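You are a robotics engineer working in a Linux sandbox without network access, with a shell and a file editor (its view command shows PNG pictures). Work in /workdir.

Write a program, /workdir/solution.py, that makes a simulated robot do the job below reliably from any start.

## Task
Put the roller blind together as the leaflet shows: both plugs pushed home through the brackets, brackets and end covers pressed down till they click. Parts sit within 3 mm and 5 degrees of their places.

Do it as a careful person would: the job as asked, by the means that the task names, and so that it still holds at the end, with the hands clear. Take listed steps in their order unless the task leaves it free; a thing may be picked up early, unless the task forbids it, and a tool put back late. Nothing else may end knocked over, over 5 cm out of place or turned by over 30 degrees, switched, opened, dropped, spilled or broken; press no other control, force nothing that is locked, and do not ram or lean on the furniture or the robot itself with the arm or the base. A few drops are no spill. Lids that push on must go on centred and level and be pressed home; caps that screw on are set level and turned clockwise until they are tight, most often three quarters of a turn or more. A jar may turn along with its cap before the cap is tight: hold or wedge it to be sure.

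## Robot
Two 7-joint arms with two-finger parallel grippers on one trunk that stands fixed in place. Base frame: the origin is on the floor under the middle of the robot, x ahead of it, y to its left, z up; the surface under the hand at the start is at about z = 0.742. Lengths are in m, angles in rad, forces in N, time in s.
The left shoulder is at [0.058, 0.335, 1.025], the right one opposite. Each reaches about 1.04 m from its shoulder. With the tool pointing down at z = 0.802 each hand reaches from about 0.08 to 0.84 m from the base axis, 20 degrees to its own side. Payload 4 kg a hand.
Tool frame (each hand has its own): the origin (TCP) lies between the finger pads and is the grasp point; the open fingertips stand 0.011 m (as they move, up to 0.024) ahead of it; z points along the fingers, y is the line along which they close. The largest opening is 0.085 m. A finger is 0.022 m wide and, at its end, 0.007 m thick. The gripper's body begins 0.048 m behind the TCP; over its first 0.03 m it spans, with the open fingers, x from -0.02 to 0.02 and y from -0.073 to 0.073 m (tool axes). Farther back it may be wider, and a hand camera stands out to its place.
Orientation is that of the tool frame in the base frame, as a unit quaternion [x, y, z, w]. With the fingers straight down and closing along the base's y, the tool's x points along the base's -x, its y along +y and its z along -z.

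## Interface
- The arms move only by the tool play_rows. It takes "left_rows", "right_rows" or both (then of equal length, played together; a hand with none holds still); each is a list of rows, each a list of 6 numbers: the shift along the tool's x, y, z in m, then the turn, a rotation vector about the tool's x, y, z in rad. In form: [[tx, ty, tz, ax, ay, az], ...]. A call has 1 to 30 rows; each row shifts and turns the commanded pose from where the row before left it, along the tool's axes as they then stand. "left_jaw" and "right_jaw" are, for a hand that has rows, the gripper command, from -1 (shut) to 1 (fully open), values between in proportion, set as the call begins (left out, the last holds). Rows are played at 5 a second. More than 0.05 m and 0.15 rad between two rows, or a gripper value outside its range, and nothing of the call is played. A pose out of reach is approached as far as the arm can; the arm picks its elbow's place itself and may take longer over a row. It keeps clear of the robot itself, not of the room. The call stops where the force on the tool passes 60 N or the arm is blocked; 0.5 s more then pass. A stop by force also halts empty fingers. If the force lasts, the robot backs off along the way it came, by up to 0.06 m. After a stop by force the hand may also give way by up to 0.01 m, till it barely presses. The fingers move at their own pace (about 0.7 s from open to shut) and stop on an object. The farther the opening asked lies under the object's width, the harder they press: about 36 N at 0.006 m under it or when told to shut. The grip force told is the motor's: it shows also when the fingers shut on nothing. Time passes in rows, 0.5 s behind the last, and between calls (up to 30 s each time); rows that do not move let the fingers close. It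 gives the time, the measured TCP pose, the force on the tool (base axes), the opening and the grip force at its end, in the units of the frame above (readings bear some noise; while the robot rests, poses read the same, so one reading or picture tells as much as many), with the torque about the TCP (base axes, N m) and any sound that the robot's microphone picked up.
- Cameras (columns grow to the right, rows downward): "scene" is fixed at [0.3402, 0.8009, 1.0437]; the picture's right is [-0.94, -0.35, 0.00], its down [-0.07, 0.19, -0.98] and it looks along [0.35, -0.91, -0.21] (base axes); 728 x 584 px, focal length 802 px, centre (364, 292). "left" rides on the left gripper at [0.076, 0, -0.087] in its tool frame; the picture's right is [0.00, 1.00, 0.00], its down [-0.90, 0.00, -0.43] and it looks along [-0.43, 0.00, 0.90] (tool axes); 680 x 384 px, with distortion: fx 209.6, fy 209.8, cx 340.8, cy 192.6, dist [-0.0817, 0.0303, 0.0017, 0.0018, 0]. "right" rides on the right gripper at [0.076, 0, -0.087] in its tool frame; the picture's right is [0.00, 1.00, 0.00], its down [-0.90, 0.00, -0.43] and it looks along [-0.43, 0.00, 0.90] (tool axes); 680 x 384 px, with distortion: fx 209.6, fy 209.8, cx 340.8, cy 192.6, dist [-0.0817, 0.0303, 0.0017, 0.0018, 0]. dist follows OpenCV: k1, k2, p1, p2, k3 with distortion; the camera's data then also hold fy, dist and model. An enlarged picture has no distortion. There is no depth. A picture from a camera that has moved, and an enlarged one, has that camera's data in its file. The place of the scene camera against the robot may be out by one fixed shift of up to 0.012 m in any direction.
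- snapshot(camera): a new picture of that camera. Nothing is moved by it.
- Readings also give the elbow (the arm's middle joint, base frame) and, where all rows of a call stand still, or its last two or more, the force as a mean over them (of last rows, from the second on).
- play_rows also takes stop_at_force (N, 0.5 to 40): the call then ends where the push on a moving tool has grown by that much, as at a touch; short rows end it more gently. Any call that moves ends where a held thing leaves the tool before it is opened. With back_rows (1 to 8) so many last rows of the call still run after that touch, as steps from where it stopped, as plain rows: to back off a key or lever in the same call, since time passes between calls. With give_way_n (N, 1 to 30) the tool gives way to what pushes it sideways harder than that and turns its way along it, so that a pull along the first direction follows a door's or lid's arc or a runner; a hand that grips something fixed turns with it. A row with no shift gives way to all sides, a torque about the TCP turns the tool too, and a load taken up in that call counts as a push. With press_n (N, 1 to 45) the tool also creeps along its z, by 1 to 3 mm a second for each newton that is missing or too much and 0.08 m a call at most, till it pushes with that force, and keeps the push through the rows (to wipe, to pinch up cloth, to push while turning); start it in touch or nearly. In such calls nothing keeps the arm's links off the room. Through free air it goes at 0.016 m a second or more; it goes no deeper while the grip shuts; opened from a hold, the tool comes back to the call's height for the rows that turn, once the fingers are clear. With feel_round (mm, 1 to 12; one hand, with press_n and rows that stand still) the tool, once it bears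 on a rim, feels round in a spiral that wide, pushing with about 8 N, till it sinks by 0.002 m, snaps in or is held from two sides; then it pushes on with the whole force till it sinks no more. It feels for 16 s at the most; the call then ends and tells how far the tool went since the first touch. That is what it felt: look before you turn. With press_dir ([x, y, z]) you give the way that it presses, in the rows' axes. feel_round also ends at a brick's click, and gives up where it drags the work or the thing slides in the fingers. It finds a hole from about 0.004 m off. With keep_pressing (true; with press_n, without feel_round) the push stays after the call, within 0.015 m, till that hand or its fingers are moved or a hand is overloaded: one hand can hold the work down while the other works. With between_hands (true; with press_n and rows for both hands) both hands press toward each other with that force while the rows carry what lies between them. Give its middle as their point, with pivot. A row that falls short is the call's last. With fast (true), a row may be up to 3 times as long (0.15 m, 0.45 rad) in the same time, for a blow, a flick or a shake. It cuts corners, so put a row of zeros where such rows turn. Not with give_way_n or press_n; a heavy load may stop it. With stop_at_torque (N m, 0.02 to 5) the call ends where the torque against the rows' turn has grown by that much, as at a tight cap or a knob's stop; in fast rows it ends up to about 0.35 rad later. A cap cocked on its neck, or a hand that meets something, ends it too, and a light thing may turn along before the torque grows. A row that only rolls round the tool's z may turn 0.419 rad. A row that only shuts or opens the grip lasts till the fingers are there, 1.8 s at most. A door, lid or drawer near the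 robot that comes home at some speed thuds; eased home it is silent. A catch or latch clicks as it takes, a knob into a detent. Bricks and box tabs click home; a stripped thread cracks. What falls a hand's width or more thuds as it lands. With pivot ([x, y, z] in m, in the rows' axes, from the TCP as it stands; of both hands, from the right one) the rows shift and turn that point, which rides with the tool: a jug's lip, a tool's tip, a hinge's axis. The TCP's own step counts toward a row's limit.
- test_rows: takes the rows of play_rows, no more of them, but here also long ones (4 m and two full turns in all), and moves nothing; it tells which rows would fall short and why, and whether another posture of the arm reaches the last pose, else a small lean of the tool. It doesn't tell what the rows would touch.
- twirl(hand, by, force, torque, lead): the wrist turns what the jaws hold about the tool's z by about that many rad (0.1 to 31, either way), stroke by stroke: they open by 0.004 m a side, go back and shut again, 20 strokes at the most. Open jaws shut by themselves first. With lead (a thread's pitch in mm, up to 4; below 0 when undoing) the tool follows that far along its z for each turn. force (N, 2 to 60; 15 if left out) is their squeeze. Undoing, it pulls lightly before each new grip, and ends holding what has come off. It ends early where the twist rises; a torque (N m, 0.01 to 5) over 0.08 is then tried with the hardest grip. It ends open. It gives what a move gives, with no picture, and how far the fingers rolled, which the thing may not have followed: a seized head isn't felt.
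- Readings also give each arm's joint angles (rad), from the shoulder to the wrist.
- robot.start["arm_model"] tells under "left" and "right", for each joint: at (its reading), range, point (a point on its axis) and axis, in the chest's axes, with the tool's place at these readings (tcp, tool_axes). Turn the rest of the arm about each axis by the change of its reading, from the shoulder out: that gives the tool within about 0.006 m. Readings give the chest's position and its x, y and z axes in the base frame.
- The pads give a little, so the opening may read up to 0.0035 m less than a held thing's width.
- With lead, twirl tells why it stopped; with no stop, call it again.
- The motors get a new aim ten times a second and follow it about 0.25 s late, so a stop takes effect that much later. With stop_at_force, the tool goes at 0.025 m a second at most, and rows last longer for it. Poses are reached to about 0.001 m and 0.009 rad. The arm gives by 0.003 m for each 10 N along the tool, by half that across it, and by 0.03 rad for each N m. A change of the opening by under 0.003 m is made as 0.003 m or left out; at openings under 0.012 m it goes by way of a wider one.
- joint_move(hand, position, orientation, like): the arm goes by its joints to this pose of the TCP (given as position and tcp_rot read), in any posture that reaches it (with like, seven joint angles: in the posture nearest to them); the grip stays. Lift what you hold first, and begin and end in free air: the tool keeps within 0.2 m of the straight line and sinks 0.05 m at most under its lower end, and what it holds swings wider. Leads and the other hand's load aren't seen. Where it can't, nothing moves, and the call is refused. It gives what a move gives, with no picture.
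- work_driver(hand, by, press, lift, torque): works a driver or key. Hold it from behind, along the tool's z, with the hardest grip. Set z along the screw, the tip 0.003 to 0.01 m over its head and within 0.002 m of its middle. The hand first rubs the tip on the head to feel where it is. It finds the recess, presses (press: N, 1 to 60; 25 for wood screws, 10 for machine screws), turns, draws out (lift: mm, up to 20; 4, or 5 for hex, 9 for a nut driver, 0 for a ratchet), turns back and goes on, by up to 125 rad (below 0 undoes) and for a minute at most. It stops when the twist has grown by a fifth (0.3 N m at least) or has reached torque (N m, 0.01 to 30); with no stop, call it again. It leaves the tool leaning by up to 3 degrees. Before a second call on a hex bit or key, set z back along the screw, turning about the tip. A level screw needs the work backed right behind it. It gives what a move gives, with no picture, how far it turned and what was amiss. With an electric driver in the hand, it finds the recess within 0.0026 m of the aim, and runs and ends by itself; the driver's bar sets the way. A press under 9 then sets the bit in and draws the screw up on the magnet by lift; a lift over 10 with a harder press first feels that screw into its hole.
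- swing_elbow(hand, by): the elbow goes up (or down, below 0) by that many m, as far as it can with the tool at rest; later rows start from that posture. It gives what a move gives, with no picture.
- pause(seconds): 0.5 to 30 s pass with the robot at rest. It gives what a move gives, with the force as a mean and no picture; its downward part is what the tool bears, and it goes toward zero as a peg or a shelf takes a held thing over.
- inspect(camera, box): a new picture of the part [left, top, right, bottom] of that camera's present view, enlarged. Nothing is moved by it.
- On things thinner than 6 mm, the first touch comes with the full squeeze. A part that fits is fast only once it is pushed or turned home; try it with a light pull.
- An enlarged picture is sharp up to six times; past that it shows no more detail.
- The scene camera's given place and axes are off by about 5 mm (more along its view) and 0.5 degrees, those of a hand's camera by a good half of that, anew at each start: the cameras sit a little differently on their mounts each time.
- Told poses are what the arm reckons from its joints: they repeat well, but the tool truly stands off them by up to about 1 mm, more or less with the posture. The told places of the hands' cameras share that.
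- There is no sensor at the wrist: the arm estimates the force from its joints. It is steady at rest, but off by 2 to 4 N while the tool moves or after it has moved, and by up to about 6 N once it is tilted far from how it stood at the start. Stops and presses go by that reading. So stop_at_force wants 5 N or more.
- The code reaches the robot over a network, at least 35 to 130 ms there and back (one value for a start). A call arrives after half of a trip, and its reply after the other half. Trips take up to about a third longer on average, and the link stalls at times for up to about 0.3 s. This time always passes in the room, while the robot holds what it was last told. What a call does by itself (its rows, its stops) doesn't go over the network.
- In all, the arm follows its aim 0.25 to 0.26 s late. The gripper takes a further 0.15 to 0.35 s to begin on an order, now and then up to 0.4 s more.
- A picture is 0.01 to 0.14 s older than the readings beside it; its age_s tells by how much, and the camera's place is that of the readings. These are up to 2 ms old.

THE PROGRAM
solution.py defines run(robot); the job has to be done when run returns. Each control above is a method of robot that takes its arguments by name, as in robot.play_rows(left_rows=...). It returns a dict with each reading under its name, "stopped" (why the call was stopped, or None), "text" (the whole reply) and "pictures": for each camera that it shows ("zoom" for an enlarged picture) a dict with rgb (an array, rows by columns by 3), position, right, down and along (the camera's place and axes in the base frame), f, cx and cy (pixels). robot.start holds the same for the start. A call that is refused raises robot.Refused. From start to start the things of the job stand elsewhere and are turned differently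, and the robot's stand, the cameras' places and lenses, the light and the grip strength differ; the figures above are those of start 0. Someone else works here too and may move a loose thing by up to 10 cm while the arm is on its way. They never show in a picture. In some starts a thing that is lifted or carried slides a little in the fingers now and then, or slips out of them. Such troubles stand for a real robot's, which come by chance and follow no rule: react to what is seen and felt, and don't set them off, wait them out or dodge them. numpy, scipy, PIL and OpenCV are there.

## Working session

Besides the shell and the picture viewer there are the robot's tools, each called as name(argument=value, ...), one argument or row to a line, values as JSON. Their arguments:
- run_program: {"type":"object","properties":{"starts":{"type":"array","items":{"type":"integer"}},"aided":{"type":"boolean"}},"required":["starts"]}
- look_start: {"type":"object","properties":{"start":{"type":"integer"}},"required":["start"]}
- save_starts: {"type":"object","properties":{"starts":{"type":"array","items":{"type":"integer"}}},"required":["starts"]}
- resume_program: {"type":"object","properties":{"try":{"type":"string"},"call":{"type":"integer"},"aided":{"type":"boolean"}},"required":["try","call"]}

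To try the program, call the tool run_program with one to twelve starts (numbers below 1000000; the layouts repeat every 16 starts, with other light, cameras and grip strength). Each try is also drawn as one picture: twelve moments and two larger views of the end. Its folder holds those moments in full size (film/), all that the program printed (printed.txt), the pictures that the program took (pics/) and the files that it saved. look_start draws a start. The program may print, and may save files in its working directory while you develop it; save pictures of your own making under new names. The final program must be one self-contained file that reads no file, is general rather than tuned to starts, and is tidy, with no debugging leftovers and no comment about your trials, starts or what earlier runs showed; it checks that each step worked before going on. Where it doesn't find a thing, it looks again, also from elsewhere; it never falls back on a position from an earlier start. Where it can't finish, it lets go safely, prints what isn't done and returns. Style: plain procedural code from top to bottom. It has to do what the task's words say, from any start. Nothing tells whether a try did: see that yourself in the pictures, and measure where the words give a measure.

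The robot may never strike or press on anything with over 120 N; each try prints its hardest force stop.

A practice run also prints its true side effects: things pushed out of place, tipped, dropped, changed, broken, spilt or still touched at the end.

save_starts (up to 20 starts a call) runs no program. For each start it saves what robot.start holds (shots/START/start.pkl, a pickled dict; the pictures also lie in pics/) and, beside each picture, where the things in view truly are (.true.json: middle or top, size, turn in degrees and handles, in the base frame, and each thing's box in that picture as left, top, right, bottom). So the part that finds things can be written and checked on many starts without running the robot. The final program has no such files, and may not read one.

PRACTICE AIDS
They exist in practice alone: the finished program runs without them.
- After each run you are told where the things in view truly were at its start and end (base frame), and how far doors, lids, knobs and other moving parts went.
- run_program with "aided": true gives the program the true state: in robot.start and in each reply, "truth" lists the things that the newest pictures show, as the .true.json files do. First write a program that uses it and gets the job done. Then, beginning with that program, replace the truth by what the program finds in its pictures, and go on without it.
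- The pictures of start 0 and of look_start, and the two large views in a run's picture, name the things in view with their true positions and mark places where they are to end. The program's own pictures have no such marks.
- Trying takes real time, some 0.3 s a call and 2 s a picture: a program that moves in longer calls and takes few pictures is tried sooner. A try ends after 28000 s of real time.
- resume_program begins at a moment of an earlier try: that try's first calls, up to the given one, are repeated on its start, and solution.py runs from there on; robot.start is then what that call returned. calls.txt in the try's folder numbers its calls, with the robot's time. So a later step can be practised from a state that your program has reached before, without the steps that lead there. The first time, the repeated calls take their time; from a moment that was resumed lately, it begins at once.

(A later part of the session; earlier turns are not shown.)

```bash
cd /workdir && cat src/g_steps.py
```

```text
# ---------------------------------------------------------------- fitting the parts

IN_HAND = [3 * MM, 0.6 * MM, 3 * MM, DEG, 6 * DEG, DEG]
RAIL_PLAY = [4 * MM, 4 * MM, 0.8 * MM, 0.02 * DEG, 0.02 * DEG, 0.7 * DEG]
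SLIDES = (0, 3, -3, 6, -6, 9, -9)
TO_AND_FRO = np.array([1, 1, -1, -1, -1, -1, 1, 1]) / 2


def work_spot(name, end):
    """The point that has to be seen while a part goes in, in the base frame."""
    along, height = {"bracket": (SLOT, 0.02), "roller": (SLOT - 0.01, 0.04), "cover": (SLOT + 0.006, 0.05)}.get(name, (SLOT + 0.02, AXIS))
    return apply(state.rail, (end * along, 0, height))


def bring_helper(end, across):
    """Brings the free hand's camera to where it sees the held part and its seat across a hand's present view."""
    grip = state.grip
    spot, holder = work_spot(grip.name, end), tool(grip.hand)
    other_sight = unit(apply(tool(across), CAMERA[:3, 3]) - spot)
    points = apply(holder @ grip.held, grip.form.points[::10])
    points = apply(inv(holder), points[np.linalg.norm(points - spot, axis=1) < 0.09])
    solids = [brick(*box) for box in hand_boxes(gap(grip.hand))]
    telling = {"bracket": (X, 0.5), "roller": (Y, 0.75), "cover": (Y, 0.8)}.get(grip.name, (Y, 0.7))

    def dislike(eye):
        sight = unit(eye - spot)
        return (4 * hidden(points, apply(inv(holder), eye), solids, 3 * MM).mean() + 2 * (sight @ other_sight) ** 2
                + 6 * max(sight @ other_sight - 0.75, 0) + 3 * max(telling[1] - abs(sight @ state.rail[:3, :3] @ telling[0]), 0))

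    go_to_see(OTHER[grip.hand], spot, 0.27, dislike)


def fit_with_assembly(guesses, views, start, slides, seated=False):
    """Fits a part along with the assembly: first the assembly from places about where it was, then each guess of the part.
    The guesses of a seated part go along with the assembly."""
    form = assembly()
    for view in views:
        view.hiders += loose_hiders()

    def attempt(guess, pose, reach=start):
        rail = frame((*pose[:2, 3], state.table + RAIL_HEIGHT), level(pose)[:3, :3])
        bodies = [body(guess.form, rail @ inv(state.rail) @ guess.pose if seated else guess.pose, guess.spread, guess.axes),
                  body(form, rail, RAIL_PLAY)]
        fit(bodies, views, reach)
        return bodies

    best = max((attempt(guesses[0], state.rail @ frame(slide * MM * X)) for slide in slides), key=lambda bodies: bodies[1].share)
    if best[1].share < 0.75:
        best = max([best] + [attempt(guesses[0] if seated else best[0], best[1].pose @ frame(slide * MM * Y), 1.2 * MM)
                             for slide in SLIDES[1:5]], key=lambda bodies: bodies[1].share)
    best = max([best] + [attempt(guess, best[1].pose) for guess in guesses], key=lambda bodies: bodies[0].share + bodies[1].share)
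    for view in views: dump('fit', view, best)
    note('fit %.2f %.2f' % (best[0].share, best[1].share), 'rail', dd(best[1].pose, state.rail), truth_line(*best))
    if best[1].share < 0.55:
        raise Failed("the rail is not where it was")
    state.rail = best[1].pose
    return best[0]


def measure(end, widely):
    """Finds how the part lies in the hand and where the assembly is, from both hands' cameras.
    The hand that holds the roller can't see its ends, so the other hand looks from two places."""
    grip = state.grip
    spot, holder, helper = work_spot(grip.name, end), tool(grip.hand), OTHER[grip.hand]
    views = [look(helper, spot, 0.06) if grip.name == "roller" else look(grip.hand, spot, 0.05)]
    if grip.name == "roller":
        bring_helper(end, helper)
    views.append(look(helper, spot, 0.06))
    slips = [frame(-drop * MM * holder[2, :3], rot(turn * DEG * Y)) for drop in (0, 4, 8, 12) for turn in (0, 7, -7, 14, -14)] if widely else [SAME]
    guesses = [body(grip.form, holder @ slip @ grip.held, IN_HAND, holder[:3, :3]) for slip in slips]
    part = fit_with_assembly(guesses, views, (2.5 if widely else 1.2) * MM, SLIDES if widely else SLIDES[:1])
    note('held', dd(inv(holder) @ part.pose, grip.held))
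    if part.share < 0.5 or abs(gap(grip.hand) - grip.grasp.width) > grip.grasp.give:
        raise Failed(f"the {grip.name} has shifted in the fingers")
    grip.held = inv(holder) @ part.pose


def over_seat(seat, offset):
    """The tool pose that holds the part at an offset from its seat, both in the rail's frame."""
    pose = state.rail @ shifted(seat, offset)
    if "plug" in state.grip.name or state.grip.name == "roller":
        across = pose[:3, :3].T @ state.grip.level @ state.grip.held[:3, 1]
        pose = pose @ frame(axes=rot(np.arctan2(across[2], across[1]) * X))
    return pose @ inv(state.grip.held)


def approach(name, end, entry):
    """Carries the held part to where it enters, an offset from its seat. Gives the seat's twin that it aims at."""
    grip = state.grip
    cost, pose = easiest(grip.hand, name, state.rail @ seat_of(name, end), grip.held, grip.grasp.opening, known_points())
    if cost == np.inf:
        raise Failed(f"the {name} can't be fitted as it is held")
    seat, grip.level = inv(state.rail) @ pose, (pose @ inv(grip.held))[:3, :3]
    clear = entry + 0.015 * unit(entry) + 0.006 * Z
    park(OTHER[grip.hand])
    travel(grip.hand, over_seat(seat, clear), pose @ inv(grip.held))
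    bring_helper(end or -SIDE[OTHER[grip.hand]], grip.hand)
    measure(end or -SIDE[OTHER[grip.hand]], True)
    return seat


def align(seat, end, entry):
    """Brings the held part exactly to where it enters."""
    grip = state.grip
    for attempt in range(4):
        goal = over_seat(seat, entry)
        glide(grip.hand, goal, 0.01)
        settle(grip.hand, goal)
        measure(end or -SIDE[OTHER[grip.hand]], attempt == 0)
        if apart(goal, over_seat(seat, entry))[0] < 0.8 * MM:
            break
    settle(grip.hand, over_seat(seat, entry))


def short_of(seat):
    """Where the held part is against its seat, in the rail's axes."""
    return (inv(state.rail) @ tool(state.grip.hand) @ state.grip.held)[:3, 3] - seat[:3, 3]


def nudge(hand, by, step=0.01, **options):
    """Moves the tool by a step given in the rail's axes."""
    return glide(hand, shifted(aim(hand), state.rail[:3, :3] @ by), step, **options)


def press(hand, direction, newtons, sway=np.zeros(3), twist=np.zeros(3), **options):
    """Presses along a direction, if asked swaying or twisting to and fro. All are given in the rail's axes."""
    to_tool = tool(hand)[:3, :3].T @ state.rail[:3, :3]
    rows = np.outer(TO_AND_FRO, np.r_[to_tool @ sway, to_tool @ twist])
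    play(hand, rows.tolist(), press_n=newtons, press_dir=(to_tool @ unit(direction)).tolist(), **options)
    state.aim[hand] = tool(hand)
    told('press %d' % newtons, hand)


def lower(seat, aside=np.zeros(3)):
    """Lowers the held part toward its seat till it bears on something. Tells how high over the seat it is."""
    hand = state.grip.hand
    feel(hand, aim(hand) @ inv(tool(hand)) @ over_seat(seat, aside), 1.2 * MM)
    told('lowered', hand); note(short_of(seat) * 1e3)
    return short_of(seat)[2]


def clips(steps):
    return [step for step in steps if step[0] in ("bracket", "cover")]


def clicked():
    """Whether one more clip has clicked than those fitted before."""
    return state.clicks > len(clips(state.fitted))


def press_till_click(hand, forces):
    """Presses the held clip down harder and harder till it has clicked."""
    for newtons in forces:
        if not clicked():
            press(hand, -Z, newtons)
    press(hand, -Z, 2)


def easiest_pose(hand, poses, opening):
    """The easiest of some tool poses given in the rail's frame."""
    obstacles = known_points()
    return min((state.rail @ pose for pose in poses), key=lambda pose: effort(hand, pose, opening, obstacles))


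def press_down(name, end):
    """Presses on the top of a clip with the shut fingertips, swaying a little, till it clicks.
    The arm gives outward under load, so the push is aimed a little toward its shoulder."""
    hand = "right" if end == RIGHT_END else "left"
    top = apply(seat_of(name, end), (KINDS[name].form.points[:, 2].max() + 0.02) * Z)
    rise(hand)
    park(OTHER[hand])
    jaws(hand, 0)
    goal = easiest_pose(hand, [frame(top, upright(yaw, lean, HALF / 2)) @ frame(-fingertip(0) * Z)
                               for yaw in (0, HALF) for lean in (0, 0.2)], 0.0)
    travel(hand, goal)
    earlier, way = state.clicks, 0.35 * unit((SHOULDERS[hand] - goal[:3, 3]) * [1, 1, 0]) @ state.rail[:3, :3] - Z
    feel(hand, shifted(goal, -0.022 * Z), 1.2 * MM)
    told('tip touch', hand, goal)
    for newtons in (16, 24, 32, 42):
        if state.clicks <= earlier:
            press(hand, way, newtons, sway=MM * Y)
    press(hand, way, 2)
    nudge(hand, 0.05 * Z)


def press_popped(end):
    """Presses down again what was heard to pop out, first at the end last worked on."""
    fitted = clips(on_rail())
    for each in (end or LEFT_END) * np.array([1, -1, 1, -1]):
        for step in [step for step in fitted if step[1] == each][-1:]:
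            if state.clicks < len(fitted):
                press_down(*step)
    if state.clicks < len(fitted):
        print("A clip has not been heard to click")
    state.clicks = len(fitted)


def find_at_seat(name, end):
    """Looks from two places for a part at its seat. Gives it with its shift from there, in the rail's axes, and its turn."""
    seat, views = seat_of(name, end), []
    hand = "right" if end == RIGHT_END else "left"
    spot = apply(state.rail, (-SIDE[hand] * SLOT, 0, AXIS))
    rise(hand)
    park(OTHER[hand])
    jaws(hand, WIDEST)
    for side in unit(np.array([(0.15 * SIDE[hand], -0.8, 0.6), (-0.35 * SIDE[hand], 0.35, 0.85)])) @ rot(0.3 * np.sin(2 * state.surveys - 2) * Z):
        go_to_see(hand, spot, 0.22, lambda eye: 6 - 6 * unit(eye - spot) @ state.rail[:3, :3] @ side)
        views.append(look(hand, spot, 0.055))
    outward, most = way_out(name, end)
    guesses = [body(KINDS[name].form, state.rail @ shifted(seat, by * outward), [3 * MM] * 3 + [3 * DEG] * 3) for by in np.arange(0, most, 4 * MM)]
    part = fit_with_assembly(guesses, views, 2.5 * MM, SLIDES, seated=True)
    note('off seat', dd(inv(state.rail) @ part.pose, seat), 'clicks', state.clicks)
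    if part.share < 0.55:
        state.placed = False
        raise Failed(f"the {name} is not to be seen at its place")
    part.name, part.shift, part.turn = name, (inv(state.rail) @ part.pose - seat)[:3, 3], apart(part.pose, state.rail @ seat)[1]
    return part


def leave_placed(height):
    hand = state.grip.hand
    release()
    state.placed = True
    nudge(hand, height * Z)


def place_bracket(end):
    hand, entry = state.grip.hand, 0.012 * Z
    seat = approach("bracket", end, entry)
    for _ in range(3):
        align(seat, end, entry)
        lower(seat)
        press_till_click(hand, (10, 16, 24) if short_of(seat)[2] < 3 * MM else (10, 16))
        note(short_of(seat) * 1e3)
        if clicked() or short_of(seat)[2] < 3 * MM:
            return leave_placed(0.06)
        nudge(hand, 1.3 * entry - short_of(seat))
    raise Failed("the bracket doesn't go into its slot")


def place_roller(end):
    hand, entry = state.grip.hand, 0.042 * Z
    seat = approach("roller", end, entry)
    for _ in range(3):
        align(seat, end, entry)
        if lower(seat) < 3 * MM:
            return leave_placed(0.08)
        nudge(hand, 1.1 * entry - short_of(seat), 0.004)
    raise Failed("the roller doesn't go between the brackets")


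def over_roller(hand, end):
    """Brings the open hand over the middle of the fitted roller, leaning toward an end. Gives the pose in which it grips."""
    middle, grasp = seat_of("roller", 0) @ (SAME if end == LEFT_END else TURNED), KINDS["roller"].grasps[0]
    goal = easiest_pose(hand, [middle @ roll @ frame(axes=rot(lean * DEG * Y)) @ grasp.pose for roll in ROLLS for lean in (20, 35)], grasp.opening)
    rise(hand)
    jaws(hand, grasp.opening)
    travel(hand, shifted(goal, 0.05 * Z), goal)
    return goal


def drive_plug(hand, end, to_go, twist):
    """Pushes a gripped plug in against the other hand, which holds the roller, and lets go of both.
    The plug sits tight, so it is twisted to and fro. The push eases toward home, where a hard one would wrench the bracket."""
    other, start = OTHER[hand], tool(hand)

    def span():
        return end * (tool(hand) - tool(other))[:3, 3] @ state.rail[:3, 0]

    at_home, left, newtons = span() - to_go, [np.inf] * 3 + [to_go], 6 + min(to_go / (6 * MM), 5)
    pivot = apply(inv(start) @ state.rail, (end * (SLOT + to_go), 0, AXIS)) * [1, 0, 1]
    for _ in range(60):
        press(hand, -end * X, newtons, twist=twist, pivot=pivot.tolist())
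        left.append(span() - at_home)
        note('to go %.1f' % (1e3 * left[-1]), force(other))
        there = left[-1] < -3 * MM or left[-1] < 1.5 * MM and left[-3] - left[-1] < 0.8 * MM
        if there or newtons > 20 and left[-4] - left[-1] < 0.5 * MM:
            break
        lag = 1 - (left[-2] - left[-1]) / np.clip(left[-1] / 3, 1.5 * MM, 8 * MM)
        newtons = float(np.clip(newtons + np.clip(3 * lag, -3, 1.5), 4, 21))
    for _ in range(2):
        press(hand, -end * X, 1)
    state.rail = state.rail @ frame(((tool(hand) - start)[:3, 3] @ state.rail[:3, 0] + end * (to_go - max(span() - at_home, 0))) * X)
    state.grip, state.placed = None, True
    jaws(other, KINDS["roller"].grasps[0].opening)
    jaws(hand, KINDS["idle plug"].grasps[0].opening)
    nudge(hand, end * 4 * MM * X)
    nudge(hand, 0.06 * Z)


def place_plug(end):
    hand, name = state.grip.hand, state.grip.name
    entry = end * (state.grip.form.points[:, 0].max() + 3 * MM) * X
    seat = approach(name, end, entry)
    align(seat, end, entry)
    backing = over_roller(OTHER[hand], end)
    nudge(hand, -end * 6 * MM * X, 1.2 * MM, stop_at_force=6)
    told('fed', hand); note(short_of(seat) * 1e3)
    try:
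        close_on(OTHER[hand], backing, KINDS["roller"].grasps[0], "roller")
    except Failed:
        nudge(hand, end * 0.015 * X)
        raise
    nudge(OTHER[hand], (AXIS + 0.5 * MM - seat_of("roller", 0)[2, 3]) * Z)
    drive_plug(hand, end, end * short_of(seat)[0], 11 * DEG * X)


def place_cover(end):
    """The lips under the cover's top may catch on the bracket or on the plug's head; then it is shifted a little."""
    hand, entry = state.grip.hand, 0.05 * Z - end * 0.5 * MM * X
    seat = approach("cover", end, entry)
    for _ in range(3):
        align(seat, end, entry)
        for attempt, inward in enumerate((0.5, 1.5, -0.7, 2.5)):
            aside = -end * inward * MM * X
            if attempt > 0:
                settle(hand, over_seat(seat, aside + 9 * MM * Z))
            if lower(seat, aside) > 7 * MM:
                break
            press_till_click(hand, (12, 20, 28))
            note(short_of(seat) * 1e3)
            if clicked() or short_of(seat)[2] < 1.8 * MM:
                return leave_placed(0.07)
        nudge(hand, (0.055 - short_of(seat)[2]) * Z, 0.004)
    raise Failed("the cover doesn't go over the bracket")


def secure_clip(name, end):
    """Sees that a bracket or a cover sits down and has clicked. One that sits askew is taken off and set again."""
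    for attempt in range(4):
        part = find_at_seat(name, end)
        if np.linalg.norm(part.shift) < 1.8 * MM and part.turn < 3.5 * DEG and (clicked() or attempt > 1 and part.shift[2] < 0.5 * MM):
            return
        if np.linalg.norm(part.shift) < 2.8 * MM:
            press_down(name, end)
        else:
            fetch(part, end)
            PLACE[name](end)
    raise Failed(f"the {name} doesn't click home")


def secure_roller(name, end):
    part = find_at_seat(name, end)
    if np.linalg.norm(apply(inv(state.rail) @ part.pose, -SLOT * X) - apply(seat_of(name, end), -SLOT * X)) > 3 * MM:
        fetch(part, end)
        raise Failed("the roller doesn't lie in its cradle")


def secure_plug(name, end):
    """Sees that a plug's head lies against the bracket; if not, grips it again and pushes."""
    hand, grasps = fitting_hands(name, end)[0], KINDS[name].grasps
    for attempt in range(4):
        to_go = end * find_at_seat(name, end).shift[0]
        if to_go < 0.7 * MM:
            return
        plug = shifted(seat_of(name, end), end * to_go * X)
        goal = easiest_pose(hand, [plug @ roll @ grasp.pose for roll in ROLLS for grasp in grasps[:2]], grasps[0].opening)
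        jaws(hand, grasps[0].opening)
        travel(hand, shifted(goal, 0.05 * Z), goal)
        close_on(OTHER[hand], over_roller(OTHER[hand], end), KINDS["roller"].grasps[0], "roller")
        close_on(hand, goal, grasps[0], name)
        drive_plug(hand, end, to_go, 3 * DEG * Z if attempt % 2 else 11 * DEG * X)
    raise Failed(f"the {name} doesn't go home")


PLACE = {"bracket": place_bracket, "roller": place_roller, "spring plug": place_plug, "idle plug": place_plug, "cover": place_cover}
SECURE = {"bracket": secure_clip, "roller": secure_roller, "spring plug": secure_plug, "idle plug": secure_plug, "cover": secure_clip}
ATTEMPTS = 12


def do_step(name, end):
    """Fetches, places and secures a part. After a mishap it looks the table over again and tries anew."""
    for attempt in range(ATTEMPTS):
        try:
            free_hands()
            if attempt > 0 or state.rail is None:
                survey([name] if state.found else KINDS)
            if not state.placed:
                part = confirmed_part(name, end)
                state.placed = in_its_seat(centre(part))
            if not state.placed:
                fetch(part, end)
                PLACE[name](end)
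            SECURE[name](name, end)
            press_popped(end)
            state.fitted.append((name, end))
            state.placed = False
            state.last_seen.pop(name, None)
            checkpoint()
            return True
        except (Failed, state.robot.Refused) as trouble:
            print(f"Trying again: {trouble}")
    return False


def withdraw(poses):
    """Empties the hands and brings them to poses clear of the work."""
    for attempt in range(3):
        try:
            free_hands()
            for hand in sorted(HANDS, key=lambda hand: SIDE[hand] * tool(hand)[1, 3]):
                travel(hand, home(hand) if attempt > 0 else poses[hand])
            return
        except (Failed, state.robot.Refused) as trouble:
            print(f"While withdrawing: {trouble}")


def run(robot):
    vars(state).update(robot=robot, reading=robot.start, lens=robot.start["pictures"], mount={hand: SAME for hand in HANDS},
                       table=0.742, levels={}, table_colour={}, heights=np.zeros(MAP.shape[:2]), rail=None, found={},
                       fitted=[], grip=None, placed=False, clicks=0, surveys=0,
                       mishaps={hand: [] for hand in HANDS}, refuted=[], last_seen={}, borne=[])
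    state.aim = {hand: tool(hand) for hand in HANDS}
    start = dict(state.aim)
    restore()
    for step in STEPS:
        if step not in state.fitted and not do_step(*step):
            print("Not fitted:", ", ".join(name for name, _ in STEPS[len(state.fitted):]))
            break
    withdraw(start)
```

```bash
cd /workdir && cat src/d_move.py; cat dev/dbg.py
```

```text
# ---------------------------------------------------------------- moving the arms

CARRY = 0.14


def act(name, **arguments):
    """Calls the robot, keeps count of the clips heard to click in or pop out, and notices when the held part is gone."""
    reply = getattr(state.robot, name)(**arguments)
    if "left_position" in reply:
        state.reading = reply
    heard = " ".join(line for line in reply["text"].splitlines() if line.startswith("heard"))
    state.clicks += heard.count("snap") + heard.count("click") - heard.count("pop")
    if "left the tool" in reply["text"]:
        state.reading = state.robot.pause(seconds=1.5)
    if state.grip is not None and gap(state.grip.hand) < state.grip.empty + 2 * MM:
        lost, state.grip = state.grip, None
        state.last_seen[lost.name] = centre(Record(form=lost.form, pose=tool(lost.hand) @ lost.held))
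        state.placed = in_its_seat(state.last_seen[lost.name])
        raise Failed(f"the {lost.name} slipped out of the fingers")
    return reply


def tool(hand):
    return frame(state.reading[f"{hand}_position"], Rotation.from_quat(state.reading[f"{hand}_tcp_rot"]).as_matrix())


def joints_of(hand):
    return np.array(state.reading[f"{hand}_joint angles"])


def gap(hand):
    return max(round(state.reading[f"{hand}_finger_gap"], 4), 0.0)


def force(hand):
    return np.array(state.reading[f"{hand}_contact_force"])


def holds(hand):
    return state.grip is not None and state.grip.hand == hand


def upright(yaw, lean=0.0, toward=0.0):
    """Tool axes with the camera's side at the heading yaw, the fingers leaning from straight down toward a heading."""
    return rot(lean * np.array([np.sin(toward), -np.cos(toward), 0])) @ rot(yaw * Z) @ np.diag([1.0, -1, -1])


def euler(axes, bent_back=False):
    """Angles about z, y and z again of a stack of rotations."""
    sign = -1 if bent_back else 1
    return np.c_[np.arctan2(sign * axes[:, 1, 2], sign * axes[:, 0, 2]), sign * np.arccos(np.clip(axes[:, 2, 2], -1, 1)),
                 np.arctan2(sign * axes[:, 2, 1], -sign * axes[:, 2, 0])]


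def arm_at(hand, joints):
    """Points along the arm from the shoulder to the fingers, and the tool's pose, at joint angles."""
    side = SIDE[hand]
    angles = joints * [-side, 1, side, 1, side, 1, side]
    upper = Rotation.from_euler("ZYZ", angles[:3]).as_matrix()
    fore = upper @ rot(angles[3] * Y)
    axes = fore @ Rotation.from_euler("ZYZ", angles[4:]).as_matrix() @ np.diag([-1.0, -1, 1])
    chain = np.cumsum([SHOULDERS[hand], UPPER_ARM * upper[:, 2], FOREARM * fore[:, 2], WRIST_TO_TOOL * axes[:, 2]], axis=0)
    pose = frame(chain[-1], axes)
    return np.vstack([*np.linspace(chain[:-1], chain[1:] - 0.02 * axes[:, 2], 6), apply(pose, (0.05, 0, -0.1))]), pose


def posture(hand, pose, near=None):
    """The easiest joint angles for a tool pose, if asked near others, and how awkward they are (inf when out of reach)."""
    side = SIDE[hand]
    reach = pose[:3, 3] - WRIST_TO_TOOL * pose[:3, 2] - SHOULDERS[hand]
    distance = np.linalg.norm(reach)
    if not 0.27 < distance < UPPER_ARM + FOREARM - 0.008:
        return None, np.inf
    along = reach / distance
    ahead = (distance ** 2 + UPPER_ARM ** 2 - FOREARM ** 2) / (2 * distance)
    sideways = unit(np.cross(Z, along))
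    swivel = np.radians(np.arange(-30, 61, 10))
    out = np.cos(swivel)[:, None] * np.cross(along, sideways) + side * np.sin(swivel)[:, None] * sideways
    upper = (ahead * along + np.sqrt(UPPER_ARM ** 2 - ahead ** 2) * out) / UPPER_ARM
    fore = unit(reach - UPPER_ARM * upper)
    hinge = unit(np.cross(upper, fore))
    shoulder = euler(np.stack([np.cross(hinge, upper), hinge, upper], axis=2))
    elbow = np.arccos(np.sum(upper * fore, axis=1))
    wrist = np.stack([np.cross(hinge, fore), hinge, fore], axis=1) @ pose[:3, :3] @ np.diag([-1.0, -1, 1])
    joints = np.vstack([np.c_[shoulder, elbow, euler(wrist, back)] for back in (False, True)]) * [-side, 1, side, 1, side, 1, side]
    room = (JOINT_LIMITS - np.abs(joints)).min(axis=1)
    cost = (0.4 * np.tile(swivel - 0.15, 2) ** 2 + 0.15 * joints[:, 4] ** 2 + 0.03 * joints[:, 6] ** 2
            + 3 * np.maximum(0.45 - np.abs(joints[:, 5]), 0) + 4 * np.maximum(0.5 - room, 0)
            + 2 * np.maximum(0.7 - joints[:, 3], 0) + 40 * max(TRUNK_CLEARANCE - reach[0], 0) + np.where(room < 0.12, np.inf, 0))
    best = np.argmin(cost if near is None else cost + np.sum((joints - near) ** 2, axis=1))
    return joints[best], cost[best]


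def hand_points(opening):
    """The corners of the hand's boxes."""
    boxes = hand_boxes(opening)
    return np.concatenate([boxes[:, pick, range(3)] for pick in itertools.product((0, 1), repeat=3)])


def headroom(points):
    """How far points stand above the table and what may be on it."""
    return points[:, 2] - state.table - state.heights[cells_of(points)]


def known_points(but=None):
    """Points on the assembly and on the loose parts."""
    if state.rail is None:
        return np.zeros((0, 3))
    items = [Record(form=assembly(), pose=state.rail)] + [part for part in loose_parts() if part is not but]
    points = np.vstack([apply(state.rail, RAIL_TOP)] + [apply(item.pose, item.form.points) for item in items])
    return points[np.unique((points / 0.007).round(), axis=0, return_index=True)[1]]


def effort(hand, pose, opening, obstacles):
    """The cost of a tool pose: an awkward posture, nearness to things on the table, and earlier mishaps there."""
    if pose[2, 2] > -0.3:
        return np.inf
    corners = apply(pose, hand_points(opening))
    if corners[:, 2].min() < state.table + 0.8 * MM:
        return np.inf
    cost = posture(hand, pose)[1]
    if cost == np.inf:
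        return cost
    boxes, near = hand_boxes(opening), apply(inv(pose), obstacles)
    near = near[np.all(np.abs(near[:, :2]) < 0.11, axis=1) & (near[:, 2] < 0.03), None]
    depth = np.minimum(near - boxes[:, 0], boxes[:, 1] - near).min(axis=2).max(initial=-1.0)
    crowding = 0.25 - np.linalg.norm((corners - home(OTHER[hand])[:3, 3])[:, :2], axis=1).min()
    mishaps = sum(np.linalg.norm((other - pose)[:2, 3]) < 0.03 and apart(other, pose)[1] < 0.3 for other in state.mishaps[hand])
    return (cost + 0.3 * posture(hand, shifted(pose, 0.06 * Z))[1] + 20 * max(crowding, 0) + 1.2 * mishaps
            + 40 * max(0.005 - headroom(corners).min(), 0) + 300 * max(depth + 0.002, 0) + 1500 * max(depth - 0.001, 0))


def arm_gap(hand, joints):
    """How near the arm's middle line would be to the other arm's."""
    own, other = arm_at(hand, joints)[0], arm_at(OTHER[hand], joints_of(OTHER[hand]))[0]
    return np.linalg.norm(own[:, None] - other, axis=2).min()


def rows_between(start, goal, step=0.03):
    turn = rotvec(start[:3, :3].T @ goal[:3, :3])
    way = start[:3, :3].T @ (goal[:3, 3] - start[:3, 3])
    count = max(1, int(np.ceil(max(np.linalg.norm(way) / step, np.linalg.norm(turn) / 0.12))))
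    return [np.r_[rot(-turn * k / count) @ way / count, turn / count].tolist() for k in range(count)]


def play(hand, rows, **options):
    for first in range(0, len(rows), 30):
        reply = act("play_rows", **{f"{hand}_rows": rows[first:first + 30]}, **options)
        if reply["stopped"]:
            state.aim[hand] = tool(hand)
            break
    return reply


def jaws(hand, opening):
    if abs(gap(hand) - opening) > 3 * MM:
        play(hand, [STILL], **{f"{hand}_jaw": 2 * opening / WIDEST - 1})


def aim(hand):
    """The commanded pose: the last goal while the tool is there, else the pose that is read."""
    distance, angle = apart(state.aim[hand], tool(hand))
    return state.aim[hand] if distance < 2.5 * MM and angle < 1.2 * DEG else tool(hand)


def glide(hand, goal, step=0.03, **options):
    """Moves the tool along a straight line. Tells whether it went all the way."""
    rows = rows_between(aim(hand), goal, step) + [STILL]
    state.aim[hand] = goal
    return not play(hand, rows, **options)["stopped"]


def feel(hand, goal, step, forces=(7, 10, 13)):
    """Moves the tool toward a pose till it bears on something. Tells whether it went all the way.
    The force reading is noisy, so a touch counts only when the firmer pushes end at it too."""
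    return any(glide(hand, goal, step, stop_at_force=newtons) for newtons in forces)


def settle(hand, goal):
    """Brings the tool exactly to a pose close by."""
    for _ in range(4):
        distance, angle = apart(tool(hand), goal)
        if distance < 0.25 * MM and angle < 0.3 * DEG:
            break
        glide(hand, aim(hand) @ inv(tool(hand)) @ goal, 0.01)


def raised(hand, pose, height):
    """The pose at a height over the table at least, drawn toward the shoulder if the arm needs that."""
    pose = shifted(pose, max(state.table + height - pose[2, 3], 0) * Z)
    inward = unit((SHOULDERS[hand] - pose[:3, 3]) * [1, 1, 0])
    options = [shifted(pose, by * inward) for by in np.arange(0, 0.2, 0.01)]
    return min(options, key=lambda option: posture(hand, option)[1] + 12 * apart(option, pose)[0])


def rise(hand):
    """Lifts the hand clear of the things on the table."""
    if tool(hand)[2, 3] < state.table + CARRY - 0.01:
        glide(hand, shifted(tool(hand), min(0.06, state.table + CARRY - tool(hand)[2, 3]) * Z), 0.015)
    if tool(hand)[2, 3] < state.table + CARRY - 0.01:
        glide(hand, raised(hand, tool(hand), CARRY))


def home(hand):
    return frame((0.3, 0.57 * SIDE[hand], state.table + 0.25), upright(0, 0.15))


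def route_risk(hand, stops):
    """How near the hand and its load come to the room and the other arm on the way through postures."""
    points = hand_points(gap(hand))
    if holds(hand):
        points = np.r_[points, apply(state.grip.held, state.grip.form.points[::25])]
    risk, stops = 0.0, [joints_of(hand)] + stops
    for start, goal in zip(stops, stops[1:]):
        for joints in np.linspace(start, goal, 2 + int(np.abs(goal - start).max() / 0.15))[1:]:
            swept = apply(arm_at(hand, joints)[1], points)
            risk = max(risk, 0.03 - headroom(swept).min(), state.table + 0.08 - swept[:, 2].min(), 0.13 - arm_gap(hand, joints))
    return risk


def routes_to(hand, goal, like):
    """The safest ways to a tool pose, the best first. Each is a list of poses with their postures."""
    drawn = [shifted(pose, [min(0.45 - pose[0, 3], 0), 0, max(state.table + 0.24 - pose[2, 3], 0)]) for pose in (tool(hand), goal)]
    routes = []
    for extra, poses in enumerate([[goal], [drawn[0], goal], [drawn[1], goal], [*drawn, goal], [home(hand), goal]]):
        stops, costs = zip(*[posture(hand, pose, joints_of(hand) if pose is drawn[0] else like) for pose in poses])
        if sum(costs) < np.inf:
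            routes.append((route_risk(hand, list(stops)) + 0.002 * (extra + sum(costs)), list(zip(poses, stops))))
    if not routes:
        raise Failed(f"the {hand} arm doesn't reach")
    note_route(hand, routes)
    routes.sort(key=lambda route: route[0])
    return [route for risk, route in routes if risk < routes[0][0] + 0.02]


def swing(hand, pose, joints, part, splits=2):
    """Goes to a posture by the joints, first a part of the way where the robot refuses the whole. Tells whether it arrived."""
    try:
        state.aim[hand] = pose
        act("joint_move", hand=hand, position=pose[:3, 3].tolist(), like=joints.tolist(),
            orientation=Rotation.from_matrix(pose[:3, :3]).as_quat().tolist())
    except state.robot.Refused:
        midway = joints_of(hand) + part * (joints - joints_of(hand))
        return splits > 0 and all(swing(hand, *stop, part, splits - 1) for stop in ((arm_at(hand, midway)[1], midway), (pose, joints)))
    return apart(tool(hand), pose)[0] < 0.01


def travel(hand, goal, toward=None):
    """Brings the tool to a pose through free air, in a posture that suits the pose it goes toward next."""
    rise(hand)
    like = posture(hand, goal if toward is None else toward)[0]
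    over = raised(hand, goal, CARRY)
    for attempt, part in enumerate((0.5, 0.7, 0.3)):
        routes = routes_to(hand, over, like)
        if all(swing(hand, *stop, part) for stop in routes[attempt % len(routes)]):
            break
    else:
        if apart(tool(hand), over)[1] < 1.7 and route_risk(hand, [posture(hand, over, joints_of(hand))[0]]) <= 0:
            glide(hand, over)
        if apart(tool(hand), over)[0] > 0.01 or apart(tool(hand), over)[1] > 0.05:
            state.mishaps[hand].append(goal)
            raise NoWay(f"the {hand} arm finds no way")
    if apart(over, goal)[0] > MM and not feel(hand, goal, 0.005, (10, 13)):
        raise Failed(f"the {hand} hand met something on its way down")


def park(hand):
    if apart(tool(hand), home(hand))[0] > 0.02:
        travel(hand, home(hand))


# ---------------------------------------------------------------- looking

def look(hand, point, half):
    """An enlarged view round a point, about half wide to its top and its bottom."""
    lens = state.lens[hand]
    seen = apply(inv(tool(hand) @ CAMERA @ state.mount[hand]), point)
    flat = np.clip(seen[:2] / max(seen[2], 0.01), -1.7, 1.7)
    square = flat @ flat
    middle = lens["f"] * flat * (1 + lens["dist"][0] * square + lens["dist"][1] * square ** 2) + [lens["cx"], lens["cy"]]
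    size = np.array(lens["rgb"].shape[1::-1])
    box = size * np.clip(2 * half * lens["f"] / max(seen[2], 0.01) / size[1], 1 / 6, 1)
    corner = np.clip(middle - box / 2, 0, size - box)
    reply = act("inspect", camera=hand, box=np.r_[corner, corner + box].round().astype(int).tolist())
    hiders = [([brick(*box) for box in hand_boxes(gap(each))[:-1 if each == hand else None]], tool(each), 0.4 * MM) for each in HANDS]
    return make_view(hand, reply["pictures"]["zoom"], hiders)


def viewpoint(hand, point, axes, distance):
    """The tool pose from which the camera sees a point at a distance, with the axes leaning outward if the arm needs that."""
    sight = apply(CAMERA, distance * unit(np.array([0, -0.255, 1])))
    outward = unit(np.cross(point - SHOULDERS[hand], Z))
    poses = {lean: frame(point, rot(lean * outward) @ axes) @ frame(-sight) for lean in (0, 0.15, 0.3, 0.45)}
    return poses[min(poses, key=lambda lean: posture(hand, poses[lean])[1] + 3 * lean)]


def best_viewpoint(hand, point, distance, dislike):
    """The best tool pose to see a point from. dislike gives the cost of seeing it from a place."""
    obstacles, best, best_cost = known_points(), None, np.inf
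    sights = [rot(azimuth * DEG * Z) @ rot((90 + elevation) * DEG * Y) for azimuth in range(0, 360, 20) for elevation in (30, 45, 60, 75)]
    options = sorted(((dislike(point - distance * axes[:, 2]), axes) for axes in sights), key=lambda option: option[0])
    for base, axes in options:
        if base >= best_cost:
            break
        for roll, aside in itertools.product(range(0, 360, 30), (0, -0.5, 0.5)):
            camera = frame(point - distance * axes[:, 2], axes @ rot(roll * DEG * Z) @ rot(aside * Y - 0.2 * X))
            pose = camera @ inv(CAMERA)
            cost = base + 0.3 * abs(aside) + 30 * max(state.table + 0.1 - pose[2, 3], 0)
            cost += effort(hand, pose, gap(hand), obstacles) if cost < best_cost else np.inf
            if cost < best_cost:
                cost += 40 * max(0.2 - arm_gap(hand, posture(hand, pose)[0]), 0)
                cost += 40 * max(0.04 - headroom(apply(pose, hand_points(gap(hand)))).min(), 0)
            if cost < best_cost:
                best, best_cost = pose, cost
    if best is None:
        raise Failed(f"the {hand} camera finds no place to look from")
    note_view(hand, best, best_cost)
    return best


def go_to_see(hand, point, distance, dislike):
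    """Brings a hand's camera to see a point, from another place if the arm can't get to the best one."""
    try:
        travel(hand, best_viewpoint(hand, point, distance, dislike))
    except NoWay:
        travel(hand, best_viewpoint(hand, point, distance, dislike))

import pickle, os, warnings
warnings.filterwarnings('ignore', 'Gimbal')
np.set_printoptions(suppress=True, precision=2, linewidth=200, legacy='1.25')
_n = [0, 0]
_log = open('log.txt', 'w')
def note(*a):
    print('[%d %.0fs]' % (_n[1], state.reading['time']), *[round(x, 2) if isinstance(x, float) else x for x in a], file=_log, flush=True)
_print = print
def print(*a, **k):
    _print(*a, **k)
    if 'file' not in k: note('!!!', *a)
def show(T): return '%s %s' % (np.round(T[:3, 3] * 1e3, 1), np.round(Rotation.from_matrix(T[:3, :3]).as_euler('ZYX', degrees=True), 1))
def dd(A, B): return '%s%s' % (np.round((A[:3, 3] - B[:3, 3]) * 1e3, 1), np.round(np.degrees(rotvec(A[:3, :3] @ B[:3, :3].T)), 1))
def to_bgr(view):
    l, b, r = np.moveaxis(view.image, 2, 0); b = b / 3; r = r / 2
    m = l - b / 3
    return np.clip(np.exp(np.dstack([m + b, m - r / 2, m + r / 2])) - 12, 0, 255).astype(np.uint8)
def dump(tag, view, items):
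    im = to_bgr(view); im = np.clip(im * (125 / max(im.mean(), 60)), 0, 255).astype(np.uint8).copy()
    for k, item in enumerate(items):
        e = outline(item.form, item.pose, view, view.hiders + [(o.form.solids, o.pose, 0.3 * MM) for o in items if o is not item])
        for w in e.where:
            cv2.circle(im, (int(w[0] * 16), int(w[1] * 16)), 12, (0, 0, 255) if k == 0 else (0, 255, 255), -1, cv2.LINE_AA, 4)
    _n[0] += 1
    cv2.putText(im, '%d %s c%d %s' % (_n[0], tag, _n[1], view.hand), (4, 14), 0, 0.5, (255, 255, 255))
    cv2.imwrite('dbg_%03d_c%03d_%s.jpg' % (_n[0], _n[1], tag.replace(' ', '_')), im)
def told(tag, hand, goal=None):
    r = state.reading
    extra = [l[:70] for l in r['text'].split('\n') if not l.startswith(('left_', 'right_', 'chest', 'time', 'left joints', 'right joints'))]
    note(tag, dd(tool(hand), goal) if goal is not None else '', 'F', force(hand), 'gap', gap(hand) * 1e3, *extra)
def note_route(hand, routes):
    r = min(routes, key=lambda r: r[0])
    points = hand_points(gap(hand))
    if holds(hand): points = np.r_[points, apply(state.grip.held, state.grip.form.points[::25])]
    stops = [joints_of(hand)] + [s[1] for s in r[1]]; t = []
    for a, b in zip(stops, stops[1:]):
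        for j in np.linspace(a, b, 2 + int(np.abs(b - a).max() / 0.15))[1:]:
            sw = apply(arm_at(hand, j)[1], points); t.append((headroom(sw).min(), sw[:, 2].min() - state.table, arm_gap(hand, j)))
    t = np.min(t, axis=0)
    if holds(hand):
        hull = cv2.convexHull(np.float32(state.borne)[:, :2].copy())
        P = np.array([arm_at(hand, j)[1][:3, 3] for a, b in zip(stops, stops[1:]) for j in np.linspace(a, b, 12)])
        out = [-cv2.pointPolygonTest(hull, p[:2].tolist(), True) for p in P]
        note('CARRY', state.grip.name, 'out %.2f' % max(out), P[np.argmax(out)], 'high %.2f' % (P[:, 2].max() - state.table), 'legs', len(r[1]))
    if t[0] < 0.01 or t[1] < 0.06 or t[2] < 0.11: note('RISK', hand, 'room %.3f low %.3f arm %.3f' % tuple(t), len(r[1]), show(r[1][-1][0]))
def note_view(hand, pose, cost):
    if cost > 3: note('VIEW', hand, '%.1f' % cost, show(pose))
_truth = {}
def true_off(name, item):
    T = [t for t in _truth.get('all', []) if t['name'].endswith(name)]
    if not T: return ''
    d = min((centre(item) - t['centre'] for t in T), key=np.linalg.norm)
    return 'true%s' % np.round(d * 1e3, 1)
def truth_line(part, rail):
    T = _truth.get('all'); r = [t for t in T or [] if t['name'] == 'blind rail']
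    if not r: return ''
    t = min(T, key=lambda t: np.linalg.norm(centre(part) - t['centre']) + (t is r[0]))
    R = rail.pose[:3, :3].T; e = R @ (rail.pose[:3, 3] - [0, 0, 0.003] - r[0]['centre']) * 1e3
    return 'ERR rail %s part %s tilt %s' % (e.round(1), (R @ (centre(part) - t['centre']) * 1e3 - e).round(1), t['tilt'])
_act = act
def act(name, **arguments):
    _n[1] += 1
    try: reply = _act(name, **arguments)
    except state.robot.Refused as e:
        note('REFUSED', name, str(e)[:100], *[np.round(v, 2) if isinstance(v, list) else v for v in arguments.values() if np.size(v) < 8], joints_of(arguments.get('hand', 'left'))); raise
    except Failed:
        note('LOST at', show(tool('left')), show(tool('right')), name, [l for l in state.reading['text'].split('\n') if l.startswith('heard') or 'stopped' in l]); raise
    if reply.get('truth'): _truth['all'] = reply['truth']
    odd = [l for l in reply['text'].split('\n') if l.startswith('heard') or ('stopped' in l and 'as was asked' not in l) or 'short' in l]
    if odd: note('  *', name, *[l[:110] for l in odd])
    return reply
def checkpoint():
    note('CHECKPOINT', state.fitted[-1])
    keep = {k: v for k, v in vars(state).items() if k not in ('robot', 'reading')}
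    keep['found'] = {n: [(p.pose, p.form is SUNK_BRACKET, p.merit) for p in ps] for n, ps in state.found.items()}
    keep['lens'] = {h: dict(state.lens[h], rgb=np.broadcast_to(np.float32(state.lens[h]['rgb'].mean()), (384, 680, 3))) for h in HANDS}
    keep['calls'] = _n[1]; keep['time'] = state.reading['time']
    pickle.dump(keep, open('state_%d.pkl' % len(state.fitted), 'wb'))
def restore():
    if RESUME:
        import base64, zlib
        keep = pickle.loads(zlib.decompress(base64.b64decode(RESUME)))
        keep['found'] = {n: [Record(name=n, pose=p, form=SUNK_BRACKET if w else KINDS[n].form, merit=m, rank=m) for p, w, m in ps] for n, ps in keep['found'].items()}
        _n[1] = keep.pop('calls'); vars(state).update(keep); state.placed = False; state.clicks = len(clips(state.fitted))
_look = look
_looks = open('looks.pkl', 'wb')
def look(hand, point, half):
    v = _look(hand, point, half)
    meta = {k: x for k, x in vars(v).items() if k != 'image'}
    pickle.dump(dict(call=_n[1], meta=meta, level=float(state.lens[hand]['rgb'].mean()), mount=dict(state.mount), table=state.table, rail=state.rail, fitted=list(state.fitted),
                     truth=_truth.get('all'), grip=state.grip and (state.grip.hand, state.grip.name, tool(state.grip.hand) @ state.grip.held)), _looks); _looks.flush()
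    return v
_run = run
def run(robot):
    _run(robot)
    robot.snapshot(camera='left')
_checkpoint = checkpoint
def checkpoint():
    _checkpoint()
    if len(state.fitted) >= STOP: del STEPS[STOP:]
```

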